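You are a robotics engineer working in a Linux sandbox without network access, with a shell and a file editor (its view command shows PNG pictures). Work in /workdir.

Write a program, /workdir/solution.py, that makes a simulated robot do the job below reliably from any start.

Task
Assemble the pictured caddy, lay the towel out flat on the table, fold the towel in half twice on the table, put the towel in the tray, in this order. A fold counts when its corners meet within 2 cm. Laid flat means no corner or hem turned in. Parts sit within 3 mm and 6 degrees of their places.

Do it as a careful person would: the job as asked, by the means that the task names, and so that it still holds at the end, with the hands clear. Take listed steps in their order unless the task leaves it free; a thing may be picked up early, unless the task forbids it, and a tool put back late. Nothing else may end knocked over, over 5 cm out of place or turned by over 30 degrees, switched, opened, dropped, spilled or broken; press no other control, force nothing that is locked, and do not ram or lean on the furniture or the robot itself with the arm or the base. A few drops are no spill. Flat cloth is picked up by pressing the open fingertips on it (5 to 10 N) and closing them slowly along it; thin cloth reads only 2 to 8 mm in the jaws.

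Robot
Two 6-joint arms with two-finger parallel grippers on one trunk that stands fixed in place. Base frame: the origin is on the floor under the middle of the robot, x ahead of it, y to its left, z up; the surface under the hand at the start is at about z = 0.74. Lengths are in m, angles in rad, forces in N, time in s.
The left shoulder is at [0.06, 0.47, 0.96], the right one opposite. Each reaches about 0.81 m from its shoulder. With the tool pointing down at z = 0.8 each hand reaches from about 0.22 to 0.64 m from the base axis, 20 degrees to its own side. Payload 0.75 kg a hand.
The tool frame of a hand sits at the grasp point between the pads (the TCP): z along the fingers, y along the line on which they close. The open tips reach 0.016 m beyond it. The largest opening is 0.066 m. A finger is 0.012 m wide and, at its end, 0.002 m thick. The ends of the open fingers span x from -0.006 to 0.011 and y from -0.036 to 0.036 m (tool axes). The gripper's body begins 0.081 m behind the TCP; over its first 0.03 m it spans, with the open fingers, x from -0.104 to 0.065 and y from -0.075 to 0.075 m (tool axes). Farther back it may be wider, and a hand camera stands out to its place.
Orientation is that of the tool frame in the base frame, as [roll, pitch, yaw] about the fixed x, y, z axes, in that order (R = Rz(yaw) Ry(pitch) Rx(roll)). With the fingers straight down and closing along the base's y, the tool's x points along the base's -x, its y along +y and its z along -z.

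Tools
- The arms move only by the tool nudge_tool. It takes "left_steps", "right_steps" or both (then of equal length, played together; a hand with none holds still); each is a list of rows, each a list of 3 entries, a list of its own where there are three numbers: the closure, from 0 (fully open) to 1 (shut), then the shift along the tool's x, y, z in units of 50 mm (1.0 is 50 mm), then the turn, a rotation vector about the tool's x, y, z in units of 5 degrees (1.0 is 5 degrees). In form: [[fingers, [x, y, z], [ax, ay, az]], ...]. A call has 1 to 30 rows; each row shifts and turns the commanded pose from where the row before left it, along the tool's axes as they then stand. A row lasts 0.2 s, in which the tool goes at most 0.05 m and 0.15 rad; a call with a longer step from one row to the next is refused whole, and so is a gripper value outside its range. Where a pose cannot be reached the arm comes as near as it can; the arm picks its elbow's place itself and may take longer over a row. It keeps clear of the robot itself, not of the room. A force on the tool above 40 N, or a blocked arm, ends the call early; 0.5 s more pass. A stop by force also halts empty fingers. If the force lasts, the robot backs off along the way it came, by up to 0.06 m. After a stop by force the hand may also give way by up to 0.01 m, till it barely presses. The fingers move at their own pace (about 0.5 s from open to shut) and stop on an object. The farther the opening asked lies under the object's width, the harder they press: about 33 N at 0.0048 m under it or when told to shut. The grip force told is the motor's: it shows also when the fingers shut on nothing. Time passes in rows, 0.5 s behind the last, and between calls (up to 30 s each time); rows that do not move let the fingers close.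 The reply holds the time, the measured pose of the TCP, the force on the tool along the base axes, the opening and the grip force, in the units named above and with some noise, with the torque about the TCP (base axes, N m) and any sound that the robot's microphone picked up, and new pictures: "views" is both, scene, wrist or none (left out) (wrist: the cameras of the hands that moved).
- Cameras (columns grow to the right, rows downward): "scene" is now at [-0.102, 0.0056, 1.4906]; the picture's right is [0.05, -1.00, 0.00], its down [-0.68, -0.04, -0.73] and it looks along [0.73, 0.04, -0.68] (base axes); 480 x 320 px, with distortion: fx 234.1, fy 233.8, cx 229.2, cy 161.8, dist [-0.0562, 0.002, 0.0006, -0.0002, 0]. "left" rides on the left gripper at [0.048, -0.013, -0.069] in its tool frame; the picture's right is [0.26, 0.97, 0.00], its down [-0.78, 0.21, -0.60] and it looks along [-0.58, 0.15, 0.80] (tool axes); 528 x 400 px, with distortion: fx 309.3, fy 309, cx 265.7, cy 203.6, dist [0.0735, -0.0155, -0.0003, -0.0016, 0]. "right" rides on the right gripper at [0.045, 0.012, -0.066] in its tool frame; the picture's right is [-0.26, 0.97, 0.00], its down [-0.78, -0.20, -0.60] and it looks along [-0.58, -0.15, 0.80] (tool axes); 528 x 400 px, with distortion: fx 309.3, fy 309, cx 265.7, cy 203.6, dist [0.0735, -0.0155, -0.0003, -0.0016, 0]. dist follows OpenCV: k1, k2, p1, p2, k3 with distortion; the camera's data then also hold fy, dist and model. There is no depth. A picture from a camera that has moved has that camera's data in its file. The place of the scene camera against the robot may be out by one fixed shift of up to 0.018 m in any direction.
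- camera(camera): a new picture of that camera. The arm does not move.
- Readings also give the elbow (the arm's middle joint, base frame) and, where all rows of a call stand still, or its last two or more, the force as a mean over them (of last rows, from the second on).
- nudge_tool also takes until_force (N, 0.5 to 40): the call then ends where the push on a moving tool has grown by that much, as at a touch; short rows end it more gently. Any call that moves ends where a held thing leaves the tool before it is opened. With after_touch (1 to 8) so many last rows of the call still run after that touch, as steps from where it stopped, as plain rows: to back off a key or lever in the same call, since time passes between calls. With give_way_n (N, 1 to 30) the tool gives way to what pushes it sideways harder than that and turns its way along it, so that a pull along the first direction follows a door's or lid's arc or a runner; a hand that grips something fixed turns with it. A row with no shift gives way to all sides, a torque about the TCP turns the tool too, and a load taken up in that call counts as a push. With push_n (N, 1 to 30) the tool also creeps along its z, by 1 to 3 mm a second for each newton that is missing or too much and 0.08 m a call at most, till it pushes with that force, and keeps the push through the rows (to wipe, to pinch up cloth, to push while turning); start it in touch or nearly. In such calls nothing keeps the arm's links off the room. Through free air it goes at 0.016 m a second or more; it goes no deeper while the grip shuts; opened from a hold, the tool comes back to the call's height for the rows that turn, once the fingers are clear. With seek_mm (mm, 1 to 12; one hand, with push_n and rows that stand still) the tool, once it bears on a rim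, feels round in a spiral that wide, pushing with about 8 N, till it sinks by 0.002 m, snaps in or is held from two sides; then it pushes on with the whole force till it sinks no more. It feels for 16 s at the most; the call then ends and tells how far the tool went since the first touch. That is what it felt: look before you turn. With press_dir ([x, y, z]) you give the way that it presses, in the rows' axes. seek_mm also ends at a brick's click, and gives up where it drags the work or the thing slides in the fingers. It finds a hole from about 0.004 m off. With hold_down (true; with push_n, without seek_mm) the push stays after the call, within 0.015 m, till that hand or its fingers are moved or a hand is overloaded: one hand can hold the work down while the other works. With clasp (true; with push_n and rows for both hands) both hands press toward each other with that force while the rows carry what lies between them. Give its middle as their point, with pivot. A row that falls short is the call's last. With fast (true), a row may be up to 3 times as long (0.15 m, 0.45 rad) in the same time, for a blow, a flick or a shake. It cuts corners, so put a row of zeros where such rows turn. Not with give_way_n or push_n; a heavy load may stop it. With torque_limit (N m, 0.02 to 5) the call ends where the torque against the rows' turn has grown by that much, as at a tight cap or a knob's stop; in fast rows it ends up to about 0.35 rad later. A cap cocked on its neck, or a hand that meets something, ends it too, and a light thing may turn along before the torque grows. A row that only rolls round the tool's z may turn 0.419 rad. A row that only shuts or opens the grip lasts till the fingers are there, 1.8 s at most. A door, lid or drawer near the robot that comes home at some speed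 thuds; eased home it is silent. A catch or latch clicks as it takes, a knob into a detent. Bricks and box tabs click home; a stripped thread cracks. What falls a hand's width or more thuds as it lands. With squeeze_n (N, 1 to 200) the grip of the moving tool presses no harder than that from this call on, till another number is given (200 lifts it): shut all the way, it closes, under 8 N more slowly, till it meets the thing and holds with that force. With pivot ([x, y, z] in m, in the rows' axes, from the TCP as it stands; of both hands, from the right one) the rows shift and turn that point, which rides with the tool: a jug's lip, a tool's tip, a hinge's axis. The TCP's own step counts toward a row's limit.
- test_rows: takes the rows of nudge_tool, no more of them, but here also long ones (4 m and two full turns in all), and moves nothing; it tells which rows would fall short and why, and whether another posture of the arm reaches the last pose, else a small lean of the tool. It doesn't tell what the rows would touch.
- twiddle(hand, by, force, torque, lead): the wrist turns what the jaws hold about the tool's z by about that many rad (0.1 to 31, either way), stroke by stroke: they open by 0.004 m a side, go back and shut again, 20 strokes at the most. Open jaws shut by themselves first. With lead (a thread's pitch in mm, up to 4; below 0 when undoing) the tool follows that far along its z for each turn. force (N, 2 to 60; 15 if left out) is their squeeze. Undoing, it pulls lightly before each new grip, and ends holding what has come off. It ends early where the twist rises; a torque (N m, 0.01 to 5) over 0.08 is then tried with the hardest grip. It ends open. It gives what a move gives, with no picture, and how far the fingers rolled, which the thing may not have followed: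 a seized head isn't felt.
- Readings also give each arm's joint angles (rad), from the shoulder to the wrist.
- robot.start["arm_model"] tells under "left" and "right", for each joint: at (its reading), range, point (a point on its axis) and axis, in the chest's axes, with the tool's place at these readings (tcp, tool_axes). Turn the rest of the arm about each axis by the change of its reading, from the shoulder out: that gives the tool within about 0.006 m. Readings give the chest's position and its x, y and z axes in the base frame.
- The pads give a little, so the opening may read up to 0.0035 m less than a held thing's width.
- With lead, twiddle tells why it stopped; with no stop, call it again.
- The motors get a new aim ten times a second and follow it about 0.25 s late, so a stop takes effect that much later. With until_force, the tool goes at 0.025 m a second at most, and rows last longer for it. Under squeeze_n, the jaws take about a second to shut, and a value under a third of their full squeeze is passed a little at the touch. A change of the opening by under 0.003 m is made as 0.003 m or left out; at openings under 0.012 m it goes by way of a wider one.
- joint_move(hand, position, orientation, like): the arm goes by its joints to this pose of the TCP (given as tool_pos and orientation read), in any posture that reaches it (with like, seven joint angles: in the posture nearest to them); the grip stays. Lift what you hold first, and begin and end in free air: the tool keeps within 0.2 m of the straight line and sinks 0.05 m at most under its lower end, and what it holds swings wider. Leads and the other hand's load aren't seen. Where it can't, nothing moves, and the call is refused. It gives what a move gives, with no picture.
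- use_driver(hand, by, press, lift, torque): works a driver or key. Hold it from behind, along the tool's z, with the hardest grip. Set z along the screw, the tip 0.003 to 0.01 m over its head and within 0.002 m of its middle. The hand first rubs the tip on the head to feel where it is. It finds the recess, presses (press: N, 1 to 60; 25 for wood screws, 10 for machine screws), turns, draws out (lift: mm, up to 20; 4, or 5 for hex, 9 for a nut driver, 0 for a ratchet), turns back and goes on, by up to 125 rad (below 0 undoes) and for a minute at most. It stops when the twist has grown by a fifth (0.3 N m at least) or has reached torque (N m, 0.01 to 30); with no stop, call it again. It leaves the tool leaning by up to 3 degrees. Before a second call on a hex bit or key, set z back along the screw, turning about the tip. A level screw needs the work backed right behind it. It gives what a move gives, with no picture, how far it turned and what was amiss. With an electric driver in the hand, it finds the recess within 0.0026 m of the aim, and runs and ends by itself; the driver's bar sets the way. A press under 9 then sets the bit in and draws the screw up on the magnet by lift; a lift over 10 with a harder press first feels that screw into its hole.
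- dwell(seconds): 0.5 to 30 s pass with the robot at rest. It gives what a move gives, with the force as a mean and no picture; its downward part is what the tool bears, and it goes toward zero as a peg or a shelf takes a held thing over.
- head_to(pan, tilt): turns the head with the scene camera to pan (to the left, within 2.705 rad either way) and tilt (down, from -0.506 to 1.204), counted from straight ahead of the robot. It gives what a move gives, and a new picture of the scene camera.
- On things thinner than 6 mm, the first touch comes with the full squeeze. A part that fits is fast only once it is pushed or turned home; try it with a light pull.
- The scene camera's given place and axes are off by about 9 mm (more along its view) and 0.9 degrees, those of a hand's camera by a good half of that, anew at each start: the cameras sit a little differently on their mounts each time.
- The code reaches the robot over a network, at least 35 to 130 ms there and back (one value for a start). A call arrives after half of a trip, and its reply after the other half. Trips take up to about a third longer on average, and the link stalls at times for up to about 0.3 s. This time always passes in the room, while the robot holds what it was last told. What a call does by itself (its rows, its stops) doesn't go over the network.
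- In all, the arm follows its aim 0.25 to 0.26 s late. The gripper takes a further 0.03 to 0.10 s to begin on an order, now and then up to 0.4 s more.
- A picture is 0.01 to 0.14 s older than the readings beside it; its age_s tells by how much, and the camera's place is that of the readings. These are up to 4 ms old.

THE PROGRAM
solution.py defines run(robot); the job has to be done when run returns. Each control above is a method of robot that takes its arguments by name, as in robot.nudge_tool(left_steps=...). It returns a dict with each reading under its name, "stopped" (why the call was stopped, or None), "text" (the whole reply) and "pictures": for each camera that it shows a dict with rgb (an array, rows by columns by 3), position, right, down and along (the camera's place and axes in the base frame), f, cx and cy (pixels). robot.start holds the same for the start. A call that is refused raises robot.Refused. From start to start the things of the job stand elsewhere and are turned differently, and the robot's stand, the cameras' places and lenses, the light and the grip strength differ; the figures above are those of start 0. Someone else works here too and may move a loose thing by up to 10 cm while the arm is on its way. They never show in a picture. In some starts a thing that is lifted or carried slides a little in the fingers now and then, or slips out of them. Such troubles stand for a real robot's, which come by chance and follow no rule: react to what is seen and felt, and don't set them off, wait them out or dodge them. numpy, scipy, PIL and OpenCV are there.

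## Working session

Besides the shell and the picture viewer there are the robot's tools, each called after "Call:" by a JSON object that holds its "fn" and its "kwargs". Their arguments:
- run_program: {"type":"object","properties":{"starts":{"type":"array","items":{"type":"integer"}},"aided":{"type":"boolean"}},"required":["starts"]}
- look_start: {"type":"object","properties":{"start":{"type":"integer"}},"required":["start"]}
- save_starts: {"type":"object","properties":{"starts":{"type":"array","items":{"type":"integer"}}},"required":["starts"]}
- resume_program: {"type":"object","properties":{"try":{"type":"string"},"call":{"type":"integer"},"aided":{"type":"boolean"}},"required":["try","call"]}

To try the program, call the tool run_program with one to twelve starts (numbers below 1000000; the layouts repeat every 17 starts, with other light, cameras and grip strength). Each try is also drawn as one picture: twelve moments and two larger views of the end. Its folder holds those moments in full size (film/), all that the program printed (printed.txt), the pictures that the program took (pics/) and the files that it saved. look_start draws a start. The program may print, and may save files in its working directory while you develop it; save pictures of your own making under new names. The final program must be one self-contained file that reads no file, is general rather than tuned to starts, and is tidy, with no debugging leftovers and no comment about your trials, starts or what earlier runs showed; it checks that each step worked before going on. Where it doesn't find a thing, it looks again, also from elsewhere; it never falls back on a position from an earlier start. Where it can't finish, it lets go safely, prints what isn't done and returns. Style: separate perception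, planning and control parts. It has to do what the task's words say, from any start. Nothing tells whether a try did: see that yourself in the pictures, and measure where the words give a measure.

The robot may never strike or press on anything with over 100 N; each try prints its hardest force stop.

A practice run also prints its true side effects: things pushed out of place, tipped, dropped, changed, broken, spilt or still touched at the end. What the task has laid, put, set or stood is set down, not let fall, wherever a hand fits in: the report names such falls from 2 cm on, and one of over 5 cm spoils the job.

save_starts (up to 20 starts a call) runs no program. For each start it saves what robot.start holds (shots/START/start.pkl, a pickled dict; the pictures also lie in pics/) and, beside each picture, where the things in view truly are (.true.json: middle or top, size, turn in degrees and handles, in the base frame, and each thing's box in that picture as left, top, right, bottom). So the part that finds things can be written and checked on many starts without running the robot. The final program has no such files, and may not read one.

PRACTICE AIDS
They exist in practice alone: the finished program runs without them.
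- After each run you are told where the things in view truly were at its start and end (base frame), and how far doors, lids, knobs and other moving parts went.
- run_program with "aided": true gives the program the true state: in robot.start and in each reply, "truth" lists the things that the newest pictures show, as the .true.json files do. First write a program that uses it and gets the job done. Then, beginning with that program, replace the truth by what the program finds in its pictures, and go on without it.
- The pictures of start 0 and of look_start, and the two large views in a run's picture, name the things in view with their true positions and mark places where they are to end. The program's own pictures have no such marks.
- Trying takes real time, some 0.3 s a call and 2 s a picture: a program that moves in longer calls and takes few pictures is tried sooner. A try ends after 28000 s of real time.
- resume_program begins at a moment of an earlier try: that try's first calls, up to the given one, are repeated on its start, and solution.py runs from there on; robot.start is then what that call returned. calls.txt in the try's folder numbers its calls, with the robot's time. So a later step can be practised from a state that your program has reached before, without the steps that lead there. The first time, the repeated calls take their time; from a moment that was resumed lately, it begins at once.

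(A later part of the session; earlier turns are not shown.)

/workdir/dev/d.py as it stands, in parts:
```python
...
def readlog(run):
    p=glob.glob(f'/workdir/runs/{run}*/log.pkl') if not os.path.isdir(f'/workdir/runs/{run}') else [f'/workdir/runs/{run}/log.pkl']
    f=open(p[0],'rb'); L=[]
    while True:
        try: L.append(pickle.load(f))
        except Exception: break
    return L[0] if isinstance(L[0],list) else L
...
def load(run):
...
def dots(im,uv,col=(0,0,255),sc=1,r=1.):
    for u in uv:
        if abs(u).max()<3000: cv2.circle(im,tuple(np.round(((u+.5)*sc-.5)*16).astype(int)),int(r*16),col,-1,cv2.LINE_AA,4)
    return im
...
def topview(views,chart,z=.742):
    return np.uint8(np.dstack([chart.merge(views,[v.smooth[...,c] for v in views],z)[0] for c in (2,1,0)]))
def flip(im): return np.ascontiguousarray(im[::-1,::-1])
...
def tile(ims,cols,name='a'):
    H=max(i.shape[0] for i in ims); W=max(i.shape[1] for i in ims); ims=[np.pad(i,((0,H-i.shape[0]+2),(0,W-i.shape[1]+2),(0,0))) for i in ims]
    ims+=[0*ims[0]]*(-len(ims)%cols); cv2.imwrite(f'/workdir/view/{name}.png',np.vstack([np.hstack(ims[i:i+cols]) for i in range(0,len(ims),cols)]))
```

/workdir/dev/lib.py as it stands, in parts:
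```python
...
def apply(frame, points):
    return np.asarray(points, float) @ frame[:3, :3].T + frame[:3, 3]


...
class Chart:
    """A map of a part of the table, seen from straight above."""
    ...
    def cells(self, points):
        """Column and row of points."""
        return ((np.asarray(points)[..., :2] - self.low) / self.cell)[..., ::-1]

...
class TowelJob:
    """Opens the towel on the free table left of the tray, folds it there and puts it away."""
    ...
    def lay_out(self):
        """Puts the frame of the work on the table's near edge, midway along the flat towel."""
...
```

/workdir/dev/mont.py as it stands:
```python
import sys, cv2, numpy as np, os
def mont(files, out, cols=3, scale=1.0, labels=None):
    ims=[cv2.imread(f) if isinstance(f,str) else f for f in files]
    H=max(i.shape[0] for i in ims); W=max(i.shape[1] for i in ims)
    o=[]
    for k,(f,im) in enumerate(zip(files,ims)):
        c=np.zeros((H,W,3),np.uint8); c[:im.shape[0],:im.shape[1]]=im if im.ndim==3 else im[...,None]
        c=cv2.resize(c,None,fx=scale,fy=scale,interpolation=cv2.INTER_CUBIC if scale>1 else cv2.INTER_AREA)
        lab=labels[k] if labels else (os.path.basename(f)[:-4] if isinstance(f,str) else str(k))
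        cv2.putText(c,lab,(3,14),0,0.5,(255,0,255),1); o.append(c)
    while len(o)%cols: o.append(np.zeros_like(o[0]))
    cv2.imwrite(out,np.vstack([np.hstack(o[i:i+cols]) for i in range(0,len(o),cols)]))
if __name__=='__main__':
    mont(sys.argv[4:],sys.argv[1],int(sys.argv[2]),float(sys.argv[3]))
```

```bash
cd /workdir; cat src/24_cloth.py src/22_things.py
```

```text
# ======================================================================================
# Perception: the towel
# ======================================================================================

CLOTH = TABLE + 0.002  # height of flat cloth
TOWEL_LENGTH, TOWEL_WIDTH = 0.457, 0.325


def clothness(view):
    """0 on the wood, 1 on the towel, whose red and white checks are both bluer than the wood."""
    return np.clip(view.tones[..., 1] / WHITE[1], 0, 1)


def redness(view):
    """Above 0 on the towel's red checks."""
    return np.minimum(view.tones[..., 0] + 0.02, -0.13 - view.tones[..., 1])


def fit_line(points):
    """A point on the best line through the points, its direction and their scatter round it."""
    middle = points.mean(0)
    _, spread, axes = np.linalg.svd(points - middle, full_matrices=False)
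    return middle, axes[0] * np.sign(axes[0] @ (points[-1] - points[0])), spread[1] / np.sqrt(len(points))


def crossing(first, second):
    """Where two lines, each a point and a direction, meet."""
    steps = np.linalg.lstsq(np.column_stack([first[1], -second[1]]), second[0] - first[0], rcond=None)[0]
    return first[0] + steps[0] * first[1]


class Tip:
    """A point of the towel's outline, with the heading from it into the cloth."""

    def __init__(self, contour, index, reach):
        sides = [contour[(index + way * np.arange(reach // 6, reach)) % len(contour)] for way in (1, -1)]
        lines = [fit_line(side) for side in sides]
        self.place = contour[index]
        self.bluntness = length(crossing(*lines) - self.place)
        if self.bluntness < 0.006:
            self.place = crossing(*lines)
        self.inward = bearing(lines[0][1] + lines[1][1])
        self.angle = float(np.arccos(np.clip(lines[0][1] @ lines[1][1], -1, 1)))
        self.roughness = max(line[2] for line in lines)

    def inside(self, depth):
        return self.place + depth * heading(self.inward)[:2]


class Outline:
    """The towel's outline on a chart of the table, as far as the views show it."""

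    STEP = 0.001  # distance between the points of the contour

    def __init__(self, views, chart, bare, z=CLOTH):
        """`bare` tells for places whether there is nothing but the table top under the towel."""
        share, count = chart.merge(views, [clothness(view) for view in views], z, least=True)
        self.red = chart.merge(views, [redness(view) for view in views], z)[0]
        self.chart, self.known = chart, (count > 0) & bare(chart.xy)
        found, labels = cv2.connectedComponents(np.uint8((share > 0.5) & self.known))
        red_areas = np.bincount(labels[self.red > 0], minlength=found + 1)[1:] * chart.cell**2
        if red_areas.max() < 0.0001:
            raise Failure("the towel is not in view")
        self.mask = labels == 1 + red_areas.argmax()
        border = max(cv2.findContours(np.uint8(self.mask), cv2.RETR_EXTERNAL, cv2.CHAIN_APPROX_NONE)[0], key=len)
        border = gaussian_filter1d(np.float32(chart.places(border[:, 0])), 1.0, axis=0, mode="wrap")
        self.area = cv2.contourArea(border)
        closed = np.vstack([border, border[:1]])
        run = np.r_[0, np.cumsum(np.linalg.norm(np.diff(closed, axis=0), axis=1))]
        self.contour = np.stack([np.interp(np.arange(0, run[-1], self.STEP), run, c) for c in closed.T], -1)
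        self.sure = lookup(shrunk(np.pad(self.known, 1), 2)[1:-1, 1:-1], chart.cells(self.contour))

    def tip_at(self, index, reach=0.035):
        return Tip(self.contour, index, round(reach / self.STEP))

    def tips(self, reach=0.035, widest=2.2):
        """The points at which the outline turns outward through less than the angle `widest`."""
        count, steps = len(self.contour), round(reach / self.STEP)
        ahead, behind = (unit(np.roll(self.contour, way * steps * 2 // 3, 0) - self.contour) for way in (-1, 1))
        angles = np.arccos(np.clip((ahead * behind).sum(1), -1, 1))
        convex = lookup(self.mask, self.chart.cells(self.contour + unit(ahead + behind) * reach / 4))
        angles[~convex] = np.pi
        sharpest = angles == minimum_filter1d(angles, steps, mode="wrap")
        sure = minimum_filter1d(self.sure, steps, mode="wrap")
        return [self.tip_at(i, reach) for i in range(count) if sharpest[i] and sure[i] and angles[i] < widest]

    def tip_near(self, place, within):
        tips = [tip for tip in self.tips(widest=2.6) if length(tip.place - place[:2]) < within]
        return min(tips, key=lambda tip: length(tip.place - place[:2]) + 0.02 * tip.angle, default=None)

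    def border(self, inner, inward):
        """Where the line through a place with the heading `inward` comes onto the cloth."""
        places = inner[:2] + np.arange(0.02, -0.07, -self.STEP / 2)[:, None] * heading(inward)[:2]
        covered = np.flatnonzero(lookup(self.mask, self.chart.cells(places)))
        return places[covered[-1]] if len(covered) else inner[:2]

    def edge(self, middle, outward, half_length):
        """The straight edge that faces `outward` within `half_length` to either side of `middle`."""
        ahead, across = heading(outward)[:2], heading(outward + np.pi / 2)[:2]
        offsets = self.contour - middle[:2]
        points = []
        for station in np.arange(-half_length, half_length, 0.004):
            column = np.flatnonzero(np.abs(offsets @ across - station) < 0.002)
            if len(column) and self.sure[index := column[(offsets[column] @ ahead).argmax()]]:
                points.append(self.contour[index])
        if len(points) < 8:
            raise Failure("an edge of the towel is hidden")
        return fit_edge(np.array(points))

    def stripes(self, region, angle):
        """How clearly the checks in a region run along and across a heading."""
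        inner = np.float32(shrunk(self.mask, 3))
        red = self.red - cv2.GaussianBlur(self.red * inner, (0, 0), 10) / (cv2.GaussianBlur(inner, (0, 0), 10) + 1e-3)
        region, energy = np.float32(region) * inner, 0.0
        for way in (angle, angle + np.pi / 2):
            kernel, step = np.zeros((35, 35), np.float32), np.round(17 * heading(way)[1::-1]).astype(int)
            cv2.line(kernel, 17 - step, 17 + step, 1)
            along, share = (cv2.filter2D(image, -1, kernel / kernel.sum()) for image in (red * region, region))
            energy += (along[share > 0.9]**2).sum() / ((share > 0.9).sum() + 1)
        return energy


def fit_edge(points):
    """The line through most of the points."""
    line = fit_line(points)
    for _ in range(3):
        distances = np.abs((points - line[0]) @ [line[1][1], -line[1][0]])
        line = fit_line(points[distances <= max(np.percentile(distances, 70), 0.002)])
    return line


class Sheet:
    """The towel seen as a quadrangle. Its corners are in the order near left, near right, far
    right, far left; `flaw` is the farthest that the outline lies from the quadrangle's sides."""

    def __init__(self, outline):
        contour = outline.contour
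        box = cv2.boxPoints(cv2.minAreaRect(np.float32(contour))).astype(float)
        box = np.array(sorted(box, key=lambda corner: (bearing(corner - box.mean(0)) - np.pi / 2) % (2 * np.pi)))
        sides = unit(np.roll(box, -1, 0) - box)
        self.tips = [outline.tip_at((contour @ outward).argmax(), 0.045) for outward in np.roll(sides, 1, 0) - sides]
        self.corners = np.array([tip.place for tip in self.tips])
        self.sides = np.linalg.norm(np.roll(self.corners, -1, 0) - self.corners, axis=1)
        self.yaw = bearing(self.corners[[0, 3]].mean(0) - self.corners[[1, 2]].mean(0)) - np.pi / 2
        polygon = np.float32(self.corners * 1000)
        self.flaw = max(abs(cv2.pointPolygonTest(polygon, tuple(p * 1000), True)) for p in contour[::4]) / 1000
        self.area = outline.area


def uppermost_peak(outline, left, right):
    """Whether of two peaks of a towel that lies doubled along its diagonal the left one belongs
    to the upper layer: where the layers overlap, the checks then run along its hem."""
    way = np.sign(np.cos(left.inward))
    hems = left.inward - way * left.angle / 2, right.inward + way * right.angle / 2
    notch = crossing((left.place, heading(hems[0])[:2]), (right.place, heading(hems[1])[:2]))
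    offsets = outline.chart.xy - notch
    overlap = ((offsets @ heading(hems[0] + way * np.pi / 2)[:2] > 0) & (offsets @ heading(hems[1] - way * np.pi / 2)[:2] > 0)
               & (np.linalg.norm(offsets, axis=2) < 0.16))
    return outline.stripes(overlap, hems[0]) > outline.stripes(overlap, hems[1])
# ======================================================================================
# Perception: the rigid things
# ======================================================================================

def outline(half_x, half_y, z, radius=0.0, x=0.0):
    """A level, closed line: a rectangle with rounded corners, or a circle."""
    points = []
    for quarter, (sx, sy) in enumerate(((1, 1), (-1, 1), (-1, -1), (1, -1))):
        for angle in (quarter + np.linspace(0, 1, 9 if radius else 1)) * np.pi / 2:
            points.append([x + sx * (half_x - radius), sy * (half_y - radius), z] + radius * heading(angle))
    return np.array(points + points[:1])


def circle(radius, z, x=0.0):
    return outline(radius, radius, z, radius, x)


def prism(half_x, half_y, low, high, radius=0.0, x=0.0):
    return np.vstack([outline(half_x, half_y, z, radius, x) for z in (low, high)])


def rounded_box(half_x, half_y, height, bevel, radius=None):
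    """A box whose level edges are rounded by `bevel`, and its upright ones by `radius`."""
    rings = []
    for angle in np.linspace(0, np.pi / 2, 4):
        inset, rise = bevel * (1 - np.cos(angle)), bevel * (1 - np.sin(angle))
        rings.append(prism(half_x - inset, half_y - inset, rise, height - rise, (radius or bevel) - inset + 1e-5))
    return np.vstack(rings)


TRAY_SIZE, TRAY_FLOOR = np.array([0.31, 0.24, 0.029]), 0.004
TRAY = Shape(WHITE, [rounded_box(0.155, 0.12, TRAY_SIZE[2], 0.002, 0.02)])
BOARD_HEIGHT = 0.008
BOARD = Shape(YELLOW, [rounded_box(0.095, 0.09, 0.009, 0.0034, 0.008)])
CADDY_FLOOR, CADDY_TOP, WELL_X, RING_X = 0.0145, 0.0215, -0.0347, 0.0477
CADDY = Shape(WHITE,
              [rounded_box(0.0817, 0.038, CADDY_FLOOR, 0.0034), prism(0.0464, 0.035, CADDY_FLOOR, CADDY_TOP, x=WELL_X),
               prism(0.031, 0.031, CADDY_FLOOR, CADDY_TOP, 0.031, RING_X)],
              [outline(0.0414, 0.03, CADDY_TOP, x=WELL_X), outline(0.0464, 0.035, CADDY_TOP, x=WELL_X),
               circle(0.0275, CADDY_TOP, RING_X), circle(0.031, CADDY_TOP, RING_X)])
CUP = Shape(TEAL, [prism(0.026, 0.026, 0, 0.05, 0.026)], [circle(0.026, 0.05), circle(0.023, 0.05)])
SOAP = Shape(OLIVE, [rounded_box(0.0337, 0.022, 0.024, 0.004)])
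GRID = Shape(WHITE, [prism(0.039, 0.028, 0.0188, 0.0198)],
             [np.array([[x, -0.024, 0.0198], [x, 0.024, 0.0198]]) for x in np.arange(-0.033, 0.034, 0.006)])
TABLE_EDGE = Shape(WOOD, [], [np.linspace([0.0, 0.0, 0.0], [0.0, -1.0, 0.0], 40)])


class Chart:
    """A map of a part of the table, seen from straight above."""

    def __init__(self, low, high, cell):
        self.low, self.cell = np.array(low[:2], float), cell
        xs, ys = (np.arange(a, b, cell) for a, b in zip(low[:2], high[:2]))
        self.xy = np.stack(np.meshgrid(xs, ys, indexing="ij"), -1)
        self.shape = self.xy.shape[:2]

    def cells(self, points):
        """Column and row of points."""
        return ((np.asarray(points)[..., :2] - self.low) / self.cell)[..., ::-1]

    def places(self, cells):
        return np.asarray(cells, float)[..., ::-1] * self.cell + self.low

    def pixels(self, view, z):
        return view.project(np.dstack([self.xy, np.full(self.shape, z)]))

    def merge(self, views, images, z, least=False):
        """The mean (or the least) of what the views' images show at height z, and how many
        views show it."""
        pixels = [self.pixels(view, z) for view in views]
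        seen = np.array([lookup(view.clear, own) for view, own in zip(views, pixels)])
        values = np.array([sample(image.astype(np.float32), own) for image, own in zip(images, pixels)])
        count = np.float32(seen.sum(0))
        if least:
            return values.min(0, where=seen, initial=1e6) * (count > 0), count
        return (values * seen).sum(0) / np.maximum(count, 1), count

    def match(self, evidence, line, yaws, margin):
        """Where a footprint fits best, with evidence inside it and none in a margin round it.
        Returns the score (1 at best), the place and the yaw."""
        half = int((np.linalg.norm(line[:, :2], axis=1).max() + margin) / self.cell) + 2
        best = (-np.inf, None, None)
        for yaw in yaws:
            inside = np.zeros((2 * half + 1,) * 2, np.uint8)
            fill_hull(inside, (line @ rot_z(yaw).T)[:, 1::-1] / self.cell + half)
            rim = grown(inside, round(margin / self.cell)) & (inside == 0)
            template = np.float32(inside / inside.sum() - rim / rim.sum()) / 2
            scores = cv2.filter2D(np.float32(evidence), -1, template, borderType=cv2.BORDER_CONSTANT)
            _, score, _, cell = cv2.minMaxLoc(scores)
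            if score > best[0]:
                best = (score, self.places(cell), yaw)
        return best


def whiteness(view):
    """0 on the wood, 1 on white and grey things."""
    return np.clip(view.tones[..., :2] @ np.float32(WHITE) / np.dot(WHITE, WHITE), 0, 1)


def spot(views, chart, images, line, z, yaws, margin):
    """A first guess at a thing's place, from images that are 1 on it and 0 elsewhere."""
    share, count = chart.merge(views, images, z)
    return chart.match((2 * share - 1) * (count > 0), line, yaws, margin)


def spot_tray(views):
    chart = Chart((0.2, -0.7), (0.85, 0.35), 0.005)
    images = [view.likeness(WHITE, 0.11) > 0.5 for view in views]
    score, xy, yaw = spot(views, chart, images, outline(0.155, 0.12, 0), TABLE + 0.02,
                          np.radians(np.arange(-90, 90, 4)), 0.02)
    return Body(TRAY, pose(rot_z(yaw), point(xy, TABLE))) if score > 0.4 else None


def spot_table_edges(views):
    """The near and the left edge of the table, as bodies whose x axis points off the table."""
    chart = Chart((0.1, -0.8), (0.75, 0.85), 0.004)
    share, count = chart.merge(views, [view.likeness(WOOD, 0.11) > 0.5 for view in views], TABLE)
    wood, seen = share > 0.5, count > 0
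    near = np.argmin(np.cumsum(wood.sum(1) / np.maximum(seen.sum(1), 20) - 0.2))
    left = np.argmax(np.cumsum(wood[near:].sum(0) / np.maximum(seen[near:].sum(0), 20) - 0.2))
    x, y = chart.xy[near, left]
    spread = (1e-5, 1e-5, 0.03, 0.03, 1e-5, 1e-6)
    return (Body(TABLE_EDGE, pose(rot_z(np.pi), (x, y - 1.04, TABLE)), spread),
            Body(TABLE_EDGE, pose(rot_z(np.pi / 2), (x + 0.04, y, TABLE)), spread))
```

```bash
cd /workdir; cat dev/wrap.py dev/tw.py dev/exp/w1.py dev/sc.py dev/n.sh; dev/n.sh 020 2>/dev/null | grep -A60 start8 | head -80
```

```text
import pickle, time, traceback, os
np.set_printoptions(precision=4,suppress=True,linewidth=200)
def note(*a):
    with open('notes.txt','a') as f: print(*a,file=f)
class Log:
    def __init__(s,robot):
        s.r=robot; s.Refused=robot.Refused; s.start=robot.start; s.n=0; s.truth={}; s.f=open('log.pkl','wb'); s.put('start',{},robot.start)
    def put(s,n,k,r):
        pickle.dump((n,k,r),s.f); s.f.flush()
        for t in r.get('truth',[]): s.truth[t['name']]=t
    def __getattr__(s,n):
        def f(**k):
            t=time.time(); r=getattr(s.r,n)(**k); r['wall']=time.time()-t; s.n+=1; s.put(n,k,r)
            if r.get('stopped'): note('  stop #',s.n,r['stopped'][:70])
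            return r
        return f
def guarded(fn):
    def run(robot):
        cv2.setNumThreads(1); t=time.time()
        try: fn(Log(robot))
        except Exception as e: note(traceback.format_exc()); print('EXC',repr(e)[:100])
        note('wall',round(time.time()-t),'cpu',round(time.process_time()))
    return run
def unknowns_of(rig): return rig.left.model.unknowns+rig.right.model.unknowns+[rig.camera.mount]
def save_state(w,key):
    rig=w.rig; pickle.dump(([u.value for u in unknowns_of(rig)],[b.pose() for b in (w.tray,w.near_edge,w.left_edge)],w.toMine,rig.camera.seat,rig.camera.wood),open(key,'wb'))
def load_state(w,key):
    rig=w.rig; vals,poses,w.toMine,rig.camera.seat,rig.camera.wood=pickle.load(open(key,'rb'))
    for u,v in zip(unknowns_of(rig),vals): u.value[:]=v
    w.tray,w.near_edge,w.left_edge=[Body(s,p) for s,p in zip((TRAY,TABLE_EDGE,TABLE_EDGE),poses)]
def setup(robot,fresh=False):
    global W
    num=os.getcwd().split('start')[-1]; key='/workdir/dev/cache/h%s.pkl'%num; k0='/workdir/dev/cache/start_%s.pkl'%num; now=robot.start
    if now['t']>0: robot.start=pickle.load(open(k0,'rb'))
    else: pickle.dump(now,open(k0,'wb'))
    rig=Rig(robot); W=w=Workplace(rig); rig.reading.update(now); w.number=int(num)
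    for a in (rig.left,rig.right): a.opening=0. if a.read('gripper_force')>3 or a.width<.001 else min(a.width+.0003,OPENING)
    if os.path.exists(key) and not fresh:
        if now['t']==0: rig.aim_head(); w.rest(rig.left,rig.right)
        load_state(w,key)
    else:
        w.calibrate(); note('cal',[round(b.support,2) for b in (w.tray,w.near_edge,w.left_edge)])
        R=rot_z(w.near_edge.yaw-np.pi); w.toMine=np.eye(4); t=robot.truth.get('tray') or robot.truth.get('towel tray')
        if t: w.toMine=pose(R,w.tray.place-R@point(t.get('centre') or t['top'],TABLE))
        save_state(w,key)
    return rig,w
def corners(w,tag='',look=True):
    if 'towel' not in w.rig.robot.truth: return note(tag,'#',w.rig.robot.n)
    if look: w.rig.look()
    t=w.rig.robot.truth['towel']; c=apply(w.toMine,t['own_corners'])
    note(tag,'#',w.rig.robot.n,'t',round(w.rig.reading['t']),((c-[0,0,TABLE])*1000).round().astype(int).tolist(),'open',t.get('lies_open'),'top',t['top_z'])
    return c
def after(owner,name,fn):
    old=owner[name] if isinstance(owner,dict) else getattr(owner,name)
    def new(*a,**k):
        r=old(*a,**k); fn(r,*a,**k); return r
    if isinstance(owner,dict): owner[name]=new
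    else: setattr(owner,name,new)
mm=lambda x:np.round(np.array(x)*1000).astype(int).tolist()
def _pinched(r,rig,poses,op):
    rig.look(); c=apply(W.toMine,rig.robot.truth['towel']['own_corners']) if 'towel' in rig.robot.truth else np.zeros((4,3))
    for a,T in poses.items():
        d=c-a.tips; k=np.linalg.norm(d,axis=1).argmin()
        note('  pinch #',rig.robot.n,a.side[0],'at',mm(fingertips(T)[:2]),'axis',round(np.degrees(bearing(T[:3,1]))),'lean',round(np.degrees(np.arccos(-T[2,2]))),'w',a.width,'corner',k,mm(d[k]))
after(globals(),'pinch',_pinched)
after(Sheet,'__init__',lambda r,s,o:note('  sheet',mm(s.sides),'yaw',round(np.degrees(s.yaw)),'flaw',mm(s.flaw),'blunt',mm([t.bluntness for t in s.tips]),'ang',[round(np.degrees(t.angle)) for t in s.tips],'area',round(o.area/TOWEL_LENGTH/TOWEL_WIDTH,2)))
after(globals(),'uppermost_peak',lambda r,*a:note('  left peak on top',r))
after(TowelJob,'survey',lambda r,s:corners(W,'survey',False))
after(TowelJob,'trail',lambda r,s:(corners(W,'trail',False),note('  tail',mm(s.local(r[0].place)),'dist',mm(length(r[0].place-s.left.tips[:2])),'angle',round(np.degrees(r[0].angle)))))
after(TowelJob,'lay_diagonal',lambda r,s:corners(W,'diagonal',False))
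after(TowelJob,'free_corner',lambda r,s,o:note('  free',mm(r.place),round(np.degrees(r.angle)),round(r.roughness*1000,1)))
TowelJob.report=lambda s,f:note('RETRY #',s.rig.robot.n,f,'<-',' '.join(x.name for x in traceback.extract_tb(f.__traceback__) if x.name!='new'))
ROUNDS=4
@guarded
def run(robot):
    rig,w=setup(robot); J=TowelJob(w); J.lay_out()
    sheet=J.lay_flat(); note('FLAT')
    J.fold_lengthwise(sheet); sheet=Sheet(J.survey()); note('HALF')
    J.fold_across(sheet); sheet=Sheet(J.survey()); note('QUARTER')
    J.put_in_tray(sheet); w.rest(rig.left,rig.right); corners(w,'tray')
# sc.py RUN tags... : scene pictures at the notes' tags, one row per start
from d import *
import re
run=sys.argv[1]; tags=sys.argv[2:]; ims=[]
for dd in sorted(glob.glob(f'/workdir/runs/{run}*')):
    n=os.path.basename(dd); L=readlog(n); N=open(dd+'/notes.txt').read()
    for tg in tags:
        tg,_,k=tg.partition(':'); m=re.findall(rf'^{tg} # (\d+)',N,re.M); k=int(k or -1)
        if len(m)>max(k,0):
            im=np.ascontiguousarray(L[int(m[k])][2]['pictures']['scene']['rgb'][60:290,30:310,::-1]); cv2.putText(im,n.split('start')[1]+' '+tg,(2,12),0,.45,(255,0,255))
        else: im=np.zeros((230,280,3),np.uint8)
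        ims.append(im)
tile(ims,len(tags))
#!/bin/bash
# n.sh RUN [grep pattern]: compact notes
for d in /workdir/runs/$1*; do echo "== $(basename $d)"; grep -v -E '^(Traceback|  File|    |$)' $d/notes.txt | grep -E "${2:-.}" | sed -e 's/0\././g; s/, /,/g; s/corners//; s/  */ /g' | cut -c1-${3:-170}; done
== 020_start8
cal [.89,.87,.9]
survey # 29 t 86 [[532,237,1],[404,290,34],[468,363,7],[689,433,1]] open .28 top .8
 free [691,440] 95 .2
 pinch # 42 l at [673,435] axis 37 lean 23 w .002 corner 3 [4,-10,-1]
trail # 46 t 136 [[551,106,1],[359,91,1],[563,178,78],[661,149,367]] open .23 top 1.12
 tail [110,-169] dist 305 angle 98
 pinch # 54 r at [371,84] axis 161 lean 20 w .002 corner 1 [1,8,-1]
 left peak on top True
diagonal # 57 t 163 [[366,136,5],[550,30,91],[328,385,1],[558,499,89]] open .5 top .849
 pinch # 66 l at [343,379] axis 138 lean 1 w .0017 corner 2 [-3,-4,15]
survey # 73 t 206 [[314,6,4],[511,89,18],[487,494,3],[307,466,18]] open .74 top .764
 sheet [468,242,481,263] yaw 0 flaw 9 blunt [6,2,3,6] ang [113,93,96,71] area .81
 pinch # 80 l at [313,451] axis 2 lean 1 w .0017 corner 3 [7,16,21]
 pinch # 80 r at [326,23] axis -178 lean 1 w .002 corner 0 [0,-2,16]
survey # 87 t 250 [[316,43,16],[578,38,1],[635,494,1],[316,496,19]] open .89 top .771
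 sheet [464,301,460,318] yaw -1 flaw 19 blunt [6,3,4,3] ang [97,108,88,103] area .99
 pinch # 94 l at [324,491] axis 180 lean 1 w .0017 corner 3 [-2,-1,23]
 pinch # 94 r at [318,54] axis 180 lean 6 w .0017 corner 0 [-1,-3,16]
survey # 101 t 292 [[318,38,13],[596,47,1],[624,513,1],[298,494,15]] open .92 top .769
 sheet [464,307,470,321] yaw 1 flaw 9 blunt [3,7,5,4] ang [106,95,95,92] area 1.03
FLAT
 pinch # 108 l at [315,489] axis -179 lean 1 w .002 corner 3 [-3,-4,23]
 pinch # 108 r at [322,57] axis -179 lean 6 w .0017 corner 0 [-1,-17,15]
survey # 116 t 332 [[492,33,2],[486,39,1],[475,510,1],[499,496,1]] open .5 top .757
 sheet [477,153,463,168] yaw 0 flaw 13 blunt [12,6,7,4] ang [70,85,88,109] area .53
HALF
 pinch # 121 l at [418,499] axis 90 lean 6 w .002 corner 2 [55,10,-9]
survey # 128 t 363 [[492,36,2],[486,42,1],[470,44,19],[473,53,4]] open .26 top .784
 sheet [226,158,240,178] yaw 1 flaw 12 blunt [4,6,5,9] ang [105,87,114,80] area .28
QUARTER
 pinch # 136 r at [415,49] axis 91 lean 17 w .0041 corner 2 [58,-5,2]
tray # 143 t 402 [[437,-182,5],[574,-158,8],[424,-209,20],[433,-189,5]] open .21 top .799
wall 983 cpu 10
```

```bash
cd /workdir; cat dev/d.py; ls runs/020_start8 runs/020_start8/film | head -40; cd dev; python sc.py 020_start8 survey:1 survey:2 survey:3 survey:4 survey:5 tray
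```

```text
from lib import *
import pickle,glob,json,time,os,sys
from mont import mont
np.set_printoptions(precision=3,suppress=True,linewidth=200)
def readlog(run):
    p=glob.glob(f'/workdir/runs/{run}*/log.pkl') if not os.path.isdir(f'/workdir/runs/{run}') else [f'/workdir/runs/{run}/log.pkl']
    f=open(p[0],'rb'); L=[]
    while True:
        try: L.append(pickle.load(f))
        except Exception: break
    return L[0] if isinstance(L[0],list) else L
class Rb: pass
def load(run):
    L=readlog(run); r=Rb(); r.start=L[0][2]; num=glob.glob(f'/workdir/runs/{run}*')[0].split('start')[-1]; k0=f'/workdir/dev/cache/start_{num}.pkl'
    if r.start['t']>0: r.start=pickle.load(open(k0 if os.path.exists(k0) else f'/workdir/shots/{num}/start.pkl','rb'))
    rig=Rig(r); w=rig.w=Workplace(rig)
    if os.path.exists(f'/workdir/dev/cache/h{num}.pkl') and int(run[:3])>19:
        vals,poses,w.toMine,rig.camera.seat,rig.camera.wood=pickle.load(open(f'/workdir/dev/cache/h{num}.pkl','rb'))
    else: vals,poses,w.toMine=pickle.load(open(f'/workdir/dev/cache/{num}.pkl','rb'))
    for u,v in zip(rig.left.model.unknowns+rig.right.model.unknowns+[rig.camera.mount],vals): u.value[:]=v
    w.tray,w.near_edge,w.left_edge=[Body(s,p) for s,p in zip((TRAY,TABLE_EDGE,TABLE_EDGE),poses)]
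    V={'scene':[],'left':[],'right':[]}; T={}
    for i,(n,k,rep) in enumerate(L):
        rig.reading.update(rep); T={**T,**{t['name']:t for t in rep.get('truth',[])}}
        for c,p in rep.get('pictures',{}).items():
            v=View(rig.camera,p) if c=='scene' else getattr(rig,c).view(p); v.call=i; v.truth=T; V[c].append(v)
    return rig,V,T
def bgr(v,sc=1,mask=False):
    im=np.ascontiguousarray(v.rgb[...,::-1]).copy()
    if mask: im[~v.clear]=im[~v.clear]//2+np.uint8([70,0,0])
    return cv2.resize(im,None,fx=sc,fy=sc,interpolation=cv2.INTER_CUBIC)
def dots(im,uv,col=(0,0,255),sc=1,r=1.):
    for u in uv:
        if abs(u).max()<3000: cv2.circle(im,tuple(np.round(((u+.5)*sc-.5)*16).astype(int)),int(r*16),col,-1,cv2.LINE_AA,4)
    return im
def show(v,matches,sc=1,mask=True):
    im=bgr(v,sc,mask)
    for e in matches:
        if e.view is v and len(e.points):
            ok=(abs(e.residuals())<1.3)&(e.weights>0); uv=v.camera.project(apply(e.relative(),e.points))
            dots(im,uv[ok],(0,200,0),sc); dots(im,uv[~ok],(0,0,255),sc)
    return im
def tpose(t,off=0):
    return pose(rot_z(np.radians(t['yaw'])+off),point(t['centre'],t['foot_top_z'][0]))
def crop(v,P,half,sc):
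    u=v.project(np.array(P,float)); M=np.float32([[sc,0,(half-u[0]+.5)*sc-.5],[0,sc,(half-u[1]+.5)*sc-.5]])
    return cv2.warpAffine(bgr(v),M,(int(2*half*sc),)*2,flags=cv2.INTER_CUBIC),lambda uv:uv@M[:,:2].T+M[:,2]
def bestviews(views,P,n,r=.03):
    sc=[]
    for v in views:
        uv=v.project(np.array(P)+circle(r,0)); sc.append(lookup(v.clear,uv).mean()**4/length(v.eye()-P))
    return [views[i] for i in np.argsort(sc)[::-1][:n]]
class Replay:
    class Refused(Exception): pass
    def __init__(s,run): s.L=readlog(run); s.start=s.L[0][2]; s.i=0; s.n=0; s.truth={t['name']:t for r in s.L for t in r[2].get('truth',[])}
    def __getattr__(s,n):
        def f(**k):
            s.i+=1
            assert s.L[s.i][0]==n,(s.i,n,s.L[s.i][0])
            while n=='nudge_tool' and 'views' in k and not s.L[s.i][2].get('pictures'): s.i+=1
            return s.L[s.i][2]
        return f

def topview(views,chart,z=.742):
    return np.uint8(np.dstack([chart.merge(views,[v.smooth[...,c] for v in views],z)[0] for c in (2,1,0)]))
def flip(im): return np.ascontiguousarray(im[::-1,::-1])
def drawtips(o,views,sc=1,truth=None,tips=None):
    im=cv2.resize(topview(views,o.chart),None,fx=sc,fy=sc); c=o.chart.cells
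    dots(im,c(o.contour[o.sure])[::3],(0,255,0),sc,.6); dots(im,c(o.contour[~o.sure])[::3],(255,0,0),sc,.6)
    for t in (o.tips() if tips is None else tips): dots(im,c([t.inside(d) for d in (0,.004,.008,.012)]),(0,0,0),sc,1.5)
    if truth is not None: dots(im,c(truth),(255,0,255),sc,2)
    return flip(im)
def tile(ims,cols,name='a'):
    H=max(i.shape[0] for i in ims); W=max(i.shape[1] for i in ims); ims=[np.pad(i,((0,H-i.shape[0]+2),(0,W-i.shape[1]+2),(0,0))) for i in ims]
    ims+=[0*ims[0]]*(-len(ims)%cols); cv2.imwrite(f'/workdir/view/{name}.png',np.vstack([np.hstack(ims[i:i+cols]) for i in range(0,len(ims),cols)]))
runs/020_start8:
calls.txt
film
film.png
log.pkl
notes.txt
pics
printed.txt
solution.py

runs/020_start8/film:
00_0s.png
01_15s.png
02_57s.png
03_85s.png
04_122s.png
05_146s.png
06_187s.png
07_228s.png
08_292s.png
09_332s.png
10_403s.png
11_403s.png
```

View /workdir/view/a.png

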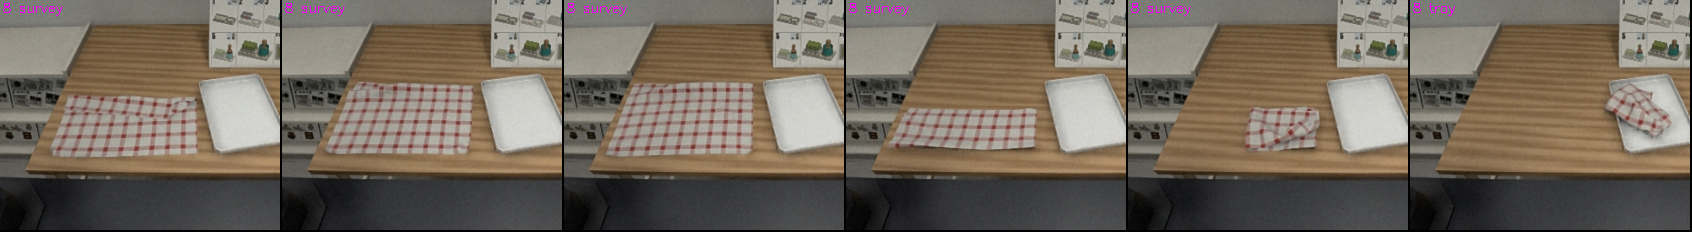

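View /workdir/runs/020_start8/film.png

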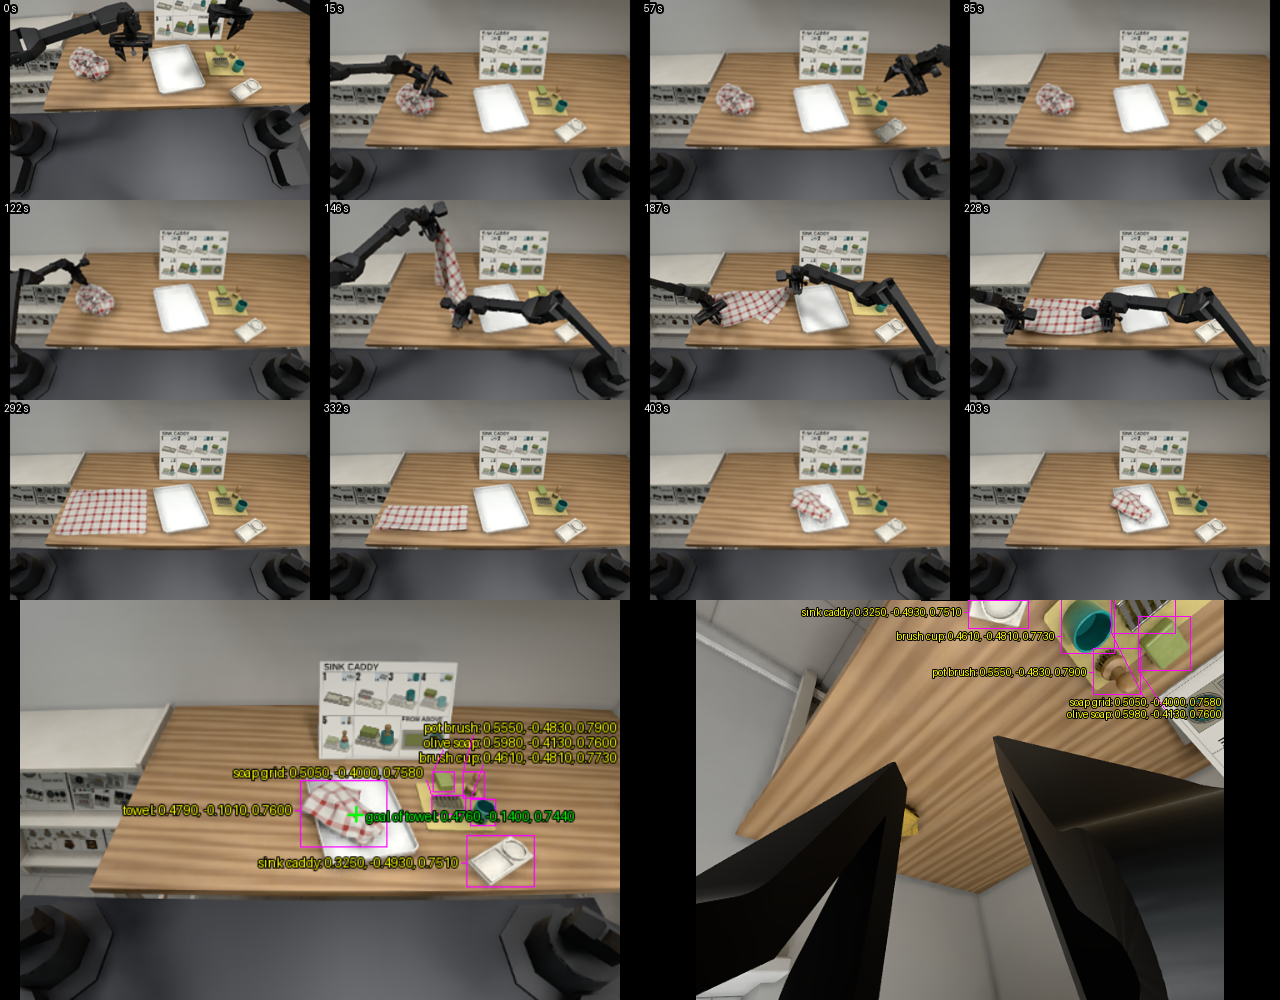

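```bash
cd /workdir/dev; cat > t10.py <<'E'
# t10.py RUN from to [scale] [cols]: hand pictures (turned upright) between calls
from d import *
L=readlog(sys.argv[1]); ims=[]; sc=float(sys.argv[4]) if len(sys.argv)>4 else .8
for i in range(int(sys.argv[2]),min(len(L),int(sys.argv[3])+1)):
    for c,p in L[i][2].get('pictures',{}).items():
        if c!='scene':
            im=cv2.resize(np.ascontiguousarray(p['rgb'][...,::-1]),None,fx=sc,fy=sc,interpolation=cv2.INTER_AREA); cv2.putText(im,f'{i} {c}',(2,12),0,.45,(255,0,255)); ims.append(im)
tile(ims,int(sys.argv[5]) if len(sys.argv)>5 else 4)
E
python t10.py 020_start8 74 140; python -c "
from d import *
L=readlog('020_start8')
for t in L[101][2]['truth']:
    if t['name']=='towel': print(t)
for t in L[143][2]['truth']:
    if t['name']=='towel': print(t)
"
```

```text
{'name': 'towel', 'centre': [0.465, 0.272, 0.743], 'corners': [[0.292, 0.492, 0.755], [0.313, 0.036, 0.753], [0.604, 0.04, 0.756], [0.618, 0.511, 0.741]], 'top_z': 0.769, 'own_corners': [[0.313, 0.036, 0.753], [0.591, 0.045, 0.741], [0.618, 0.511, 0.741], [0.292, 0.492, 0.755]], 'lies_open': 0.92}
{'name': 'towel', 'centre': [0.479, -0.101, 0.76], 'corners': [[0.358, -0.141, 0.757], [0.419, -0.211, 0.76], [0.601, -0.075, 0.759], [0.474, 0.02, 0.757]], 'top_z': 0.799, 'own_corners': [[0.432, -0.184, 0.745], [0.569, -0.16, 0.748], [0.419, -0.211, 0.76], [0.428, -0.191, 0.745]], 'lies_open': 0.21}
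```

View /workdir/view/a.png

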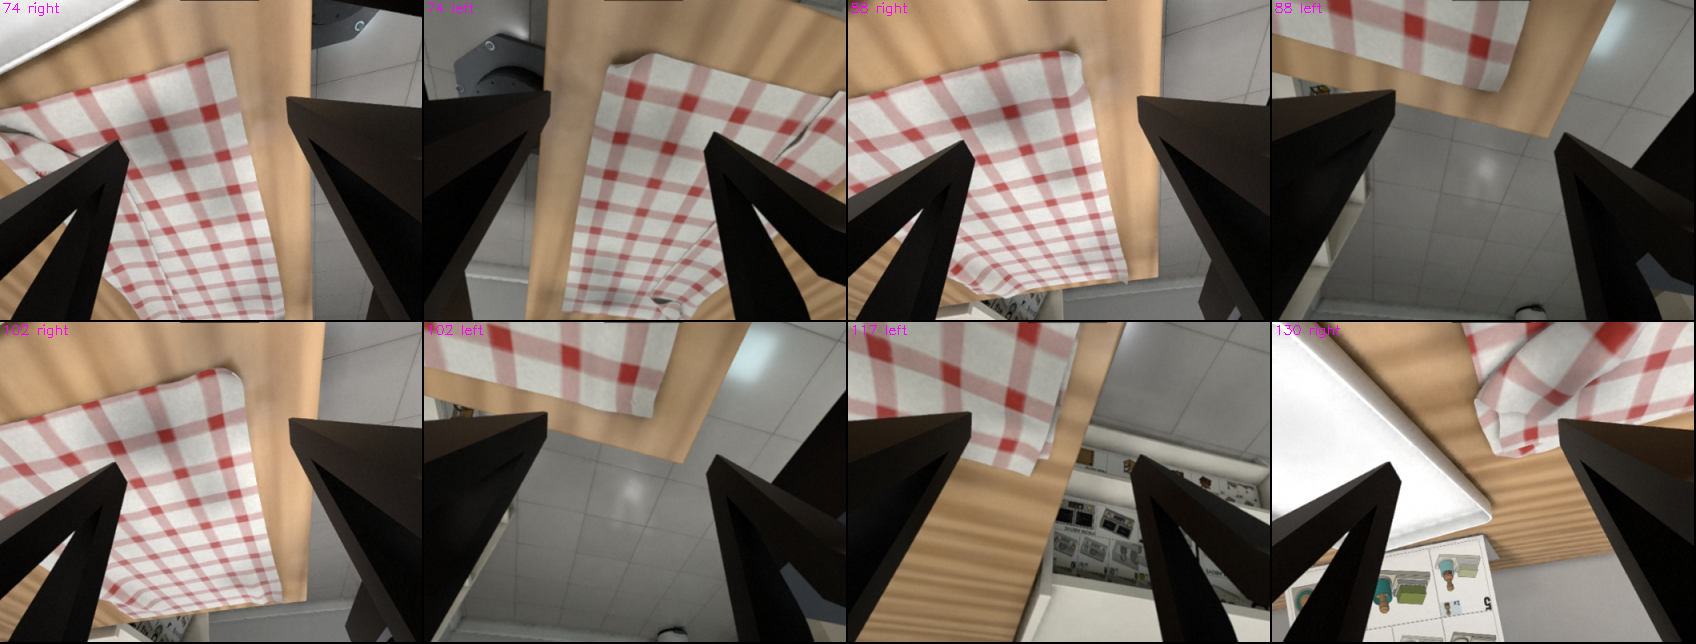

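```bash
cd /workdir/dev; python -c "
from d import *
for run,a,b in (('020_start8',66,143),):
  L=readlog(run)
  for i in range(a,min(b+1,len(L))):
    r=L[i][2]
    for t in r.get('truth',[]):
      if t['name']=='towel' and r.get('pictures'): print(i,round(r['t']),[round((c[2]-.74)*1000) for c in t['own_corners']],t['lies_open'],t['top_z'],end=' | ')
print()
rig,V,T=load('020_start8'); J=TowelJob(rig.w); J.lay_out()
ims=[]
ch=Chart((.26,-.03),(.68,.56),.001)
for v in V['scene']:
    if v.call in (73,87,101,116,128):
        im=topview([v],ch); dots(im,ch.cells(apply(rig.w.toMine,v.truth['towel']['own_corners'])),(255,0,255),1,2); ims.append(flip(im))
tile(ims,3)
"; ./n.sh 020 'survey|sheet' 130 | head -90
```

```text
== 020_start0
survey # 28 t 87 [[548,222,1],[429,112,12],[526,191,57],[526,415,1]] open .25 top .818
survey # 71 t 210 [[270,-55,1],[503,18,12],[568,417,4],[286,408,2]] open .87 top .767
 sheet [487,322,401,265] yaw -4 flaw 54 blunt [4,5,10,3] ang [105,89,130,86] area .93
survey # 83 t 246 [[294,-30,1],[602,-12,1],[570,460,3],[310,425,1]] open .87 top .77
 sheet [464,304,464,270] yaw 3 flaw 13 blunt [4,3,7,3] ang [96,74,91,96] area .92
survey # 95 t 283 [[295,-36,3],[599,-20,1],[569,453,4],[307,415,1]] open .86 top .765
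 sheet [449,298,467,276] yaw 3 flaw 13 blunt [3,9,7,4] ang [90,87,95,91] area .9
== 020_start1
survey # 29 t 84 [[542,239,5],[424,239,1],[560,284,41],[677,394,1]] open .25 top .801
survey # 73 t 216 [[368,38,1],[541,43,1],[532,474,3],[360,467,20]] open .68 top .782
 sheet [428,253,434,223] yaw -1 flaw 45 blunt [8,9,6,8] ang [129,122,126,78] area .75
survey # 87 t 254 [[336,50,1],[627,38,19],[648,503,4],[328,473,24]] open .88 top .779
 sheet [437,316,464,313] yaw 0 flaw 30 blunt [2,13,4,3] ang [120,46,92,88] area .95
survey # 117 t 332 [[348,57,11],[665,56,17],[633,523,3],[331,474,20]] open .9 top .767
 sheet [425,330,472,302] yaw 4 flaw 22 blunt [3,3,4,4] ang [116,84,96,89] area .97
== 020_start16
survey # 29 t 83 [[518,146,1],[428,87,7],[497,244,44],[517,389,1]] open .24 top .809
survey # 76 t 225 [[421,-25,1],[595,-85,45],[580,346,1],[347,340,24]] open .62 top .793
 sheet [387,284,434,229] yaw 4 flaw 60 blunt [6,4,24,5] ang [109,120,31,104] area .67
survey # 89 t 269 [[565,-100,8],[348,-45,7],[352,317,1],[516,321,11]] open .57 top .79
 sheet [375,249,401,236] yaw 4 flaw 34 blunt [9,3,2,4] ang [77,74,113,86] area .64
survey # 102 t 304 [[471,-71,1],[537,-70,59],[573,327,3],[402,340,1]] open .59 top .799
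 sheet [396,172,413,250] yaw 0 flaw 44 blunt [8,6,14,3] ang [82,137,66,90] area .63
== 020_start2
survey # 30 t 92 [[558,186,9],[469,136,2],[562,244,29],[565,442,1]] open .24 top .814
survey # 53 t 171 [[330,142,11],[401,119,1],[418,203,29],[567,155,1]] open .25 top .8
survey # 59 t 190 [[330,142,11],[401,119,1],[418,203,29],[567,155,1]] open .25 top .8
survey # 92 t 288 [[430,140,1],[463,-66,2],[386,268,1],[498,377,29]] open .42 top .782
== 020_start3
survey # 28 t 86 [[577,325,2],[455,256,29],[496,315,69],[580,552,1]] open .24 top .819
survey # 71 t 200 [[472,43,1],[474,93,19],[483,538,20],[305,472,19]] open .53 top .783
 sheet [768,29,784,219] yaw 15 flaw 83 blunt [6,26,10,4] ang [124,25,105,76] area .63
survey # 75 t 205 [[472,43,1],[474,93,19],[483,538,20],[305,472,19]] open .53 top .783
 sheet [785,27,786,209] yaw 15 flaw 86 blunt [5,32,11,4] ang [123,22,102,75] area .63
survey # 78 t 216 [[472,43,1],[474,93,19],[483,538,20],[305,472,19]] open .53 top .783
 sheet [785,25,789,201] yaw 15 flaw 87 blunt [4,29,13,7] ang [124,23,85,78] area .63
== 020_start4
survey # 29 t 92 [[551,310,1],[408,308,1],[431,450,1],[634,515,1]] open .3 top .794
survey # 80 t 232 [[428,58,1],[477,64,16],[525,518,8],[297,485,17]] open .6 top .785
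 sheet [467,141,441,234] yaw 10 flaw 37 blunt [6,3,5,5] ang [122,104,107,96] area .64
survey # 85 t 248 [[428,58,1],[477,64,16],[525,518,8],[297,485,17]] open .6 top .785
 sheet [472,142,435,232] yaw 9 flaw 37 blunt [4,4,6,5] ang [123,102,108,95] area .64
survey # 88 t 260 [[428,58,1],[477,64,16],[525,518,8],[297,485,17]] open .6 top .785
 sheet [473,142,440,231] yaw 9 flaw 38 blunt [4,4,6,3] ang [124,103,109,97] area .64
== 020_start5
survey # 28 t 83 [[540,150,4],[432,128,33],[520,178,57],[565,415,1]] open .23 top .81
survey # 58 t 181 [[430,17,1],[501,-107,1],[351,321,1],[528,321,1]] open .47 top .768
survey # 97 t 283 [[536,-84,1],[480,80,9],[387,365,1],[494,365,10]] open .37 top .769
survey # 137 t 394 [[356,-89,7],[505,-79,8],[514,342,37],[398,377,6]] open .66 top .782
 sheet [474,248,473,188] yaw -2 flaw 43 blunt [4,5,2,6] ang [97,92,96,81] area .74
== 020_start8
survey # 29 t 86 [[532,237,1],[404,290,34],[468,363,7],[689,433,1]] open .28 top .8
survey # 73 t 206 [[314,6,4],[511,89,18],[487,494,3],[307,466,18]] open .74 top .764
 sheet [468,242,481,263] yaw 0 flaw 9 blunt [6,2,3,6] ang [113,93,96,71] area .81
survey # 87 t 250 [[316,43,16],[578,38,1],[635,494,1],[316,496,19]] open .89 top .771
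 sheet [464,301,460,318] yaw -1 flaw 19 blunt [6,3,4,3] ang [97,108,88,103] area .99
survey # 101 t 292 [[318,38,13],[596,47,1],[624,513,1],[298,494,15]] open .92 top .769
 sheet [464,307,470,321] yaw 1 flaw 9 blunt [3,7,5,4] ang [106,95,95,92] area 1.03
survey # 116 t 332 [[492,33,2],[486,39,1],[475,510,1],[499,496,1]] open .5 top .757
 sheet [477,153,463,168] yaw 0 flaw 13 blunt [12,6,7,4] ang [70,85,88,109] area .53
survey # 128 t 363 [[492,36,2],[486,42,1],[470,44,19],[473,53,4]] open .26 top .784
 sheet [226,158,240,178] yaw 1 flaw 12 blunt [4,6,5,9] ang [105,87,114,80] area .28Traceback (most recent call last):
  File "<string>", line 8, in <module>
    if t['name']=='towel' and r.get('pictures'): print(i,round(r['t']),[round((c[2]-.74)*1000) for c in t['own_corners']],t['lies_open'],t['top_z'],end=' | ')
                                                               ~^^^^^
KeyError: 't'
```

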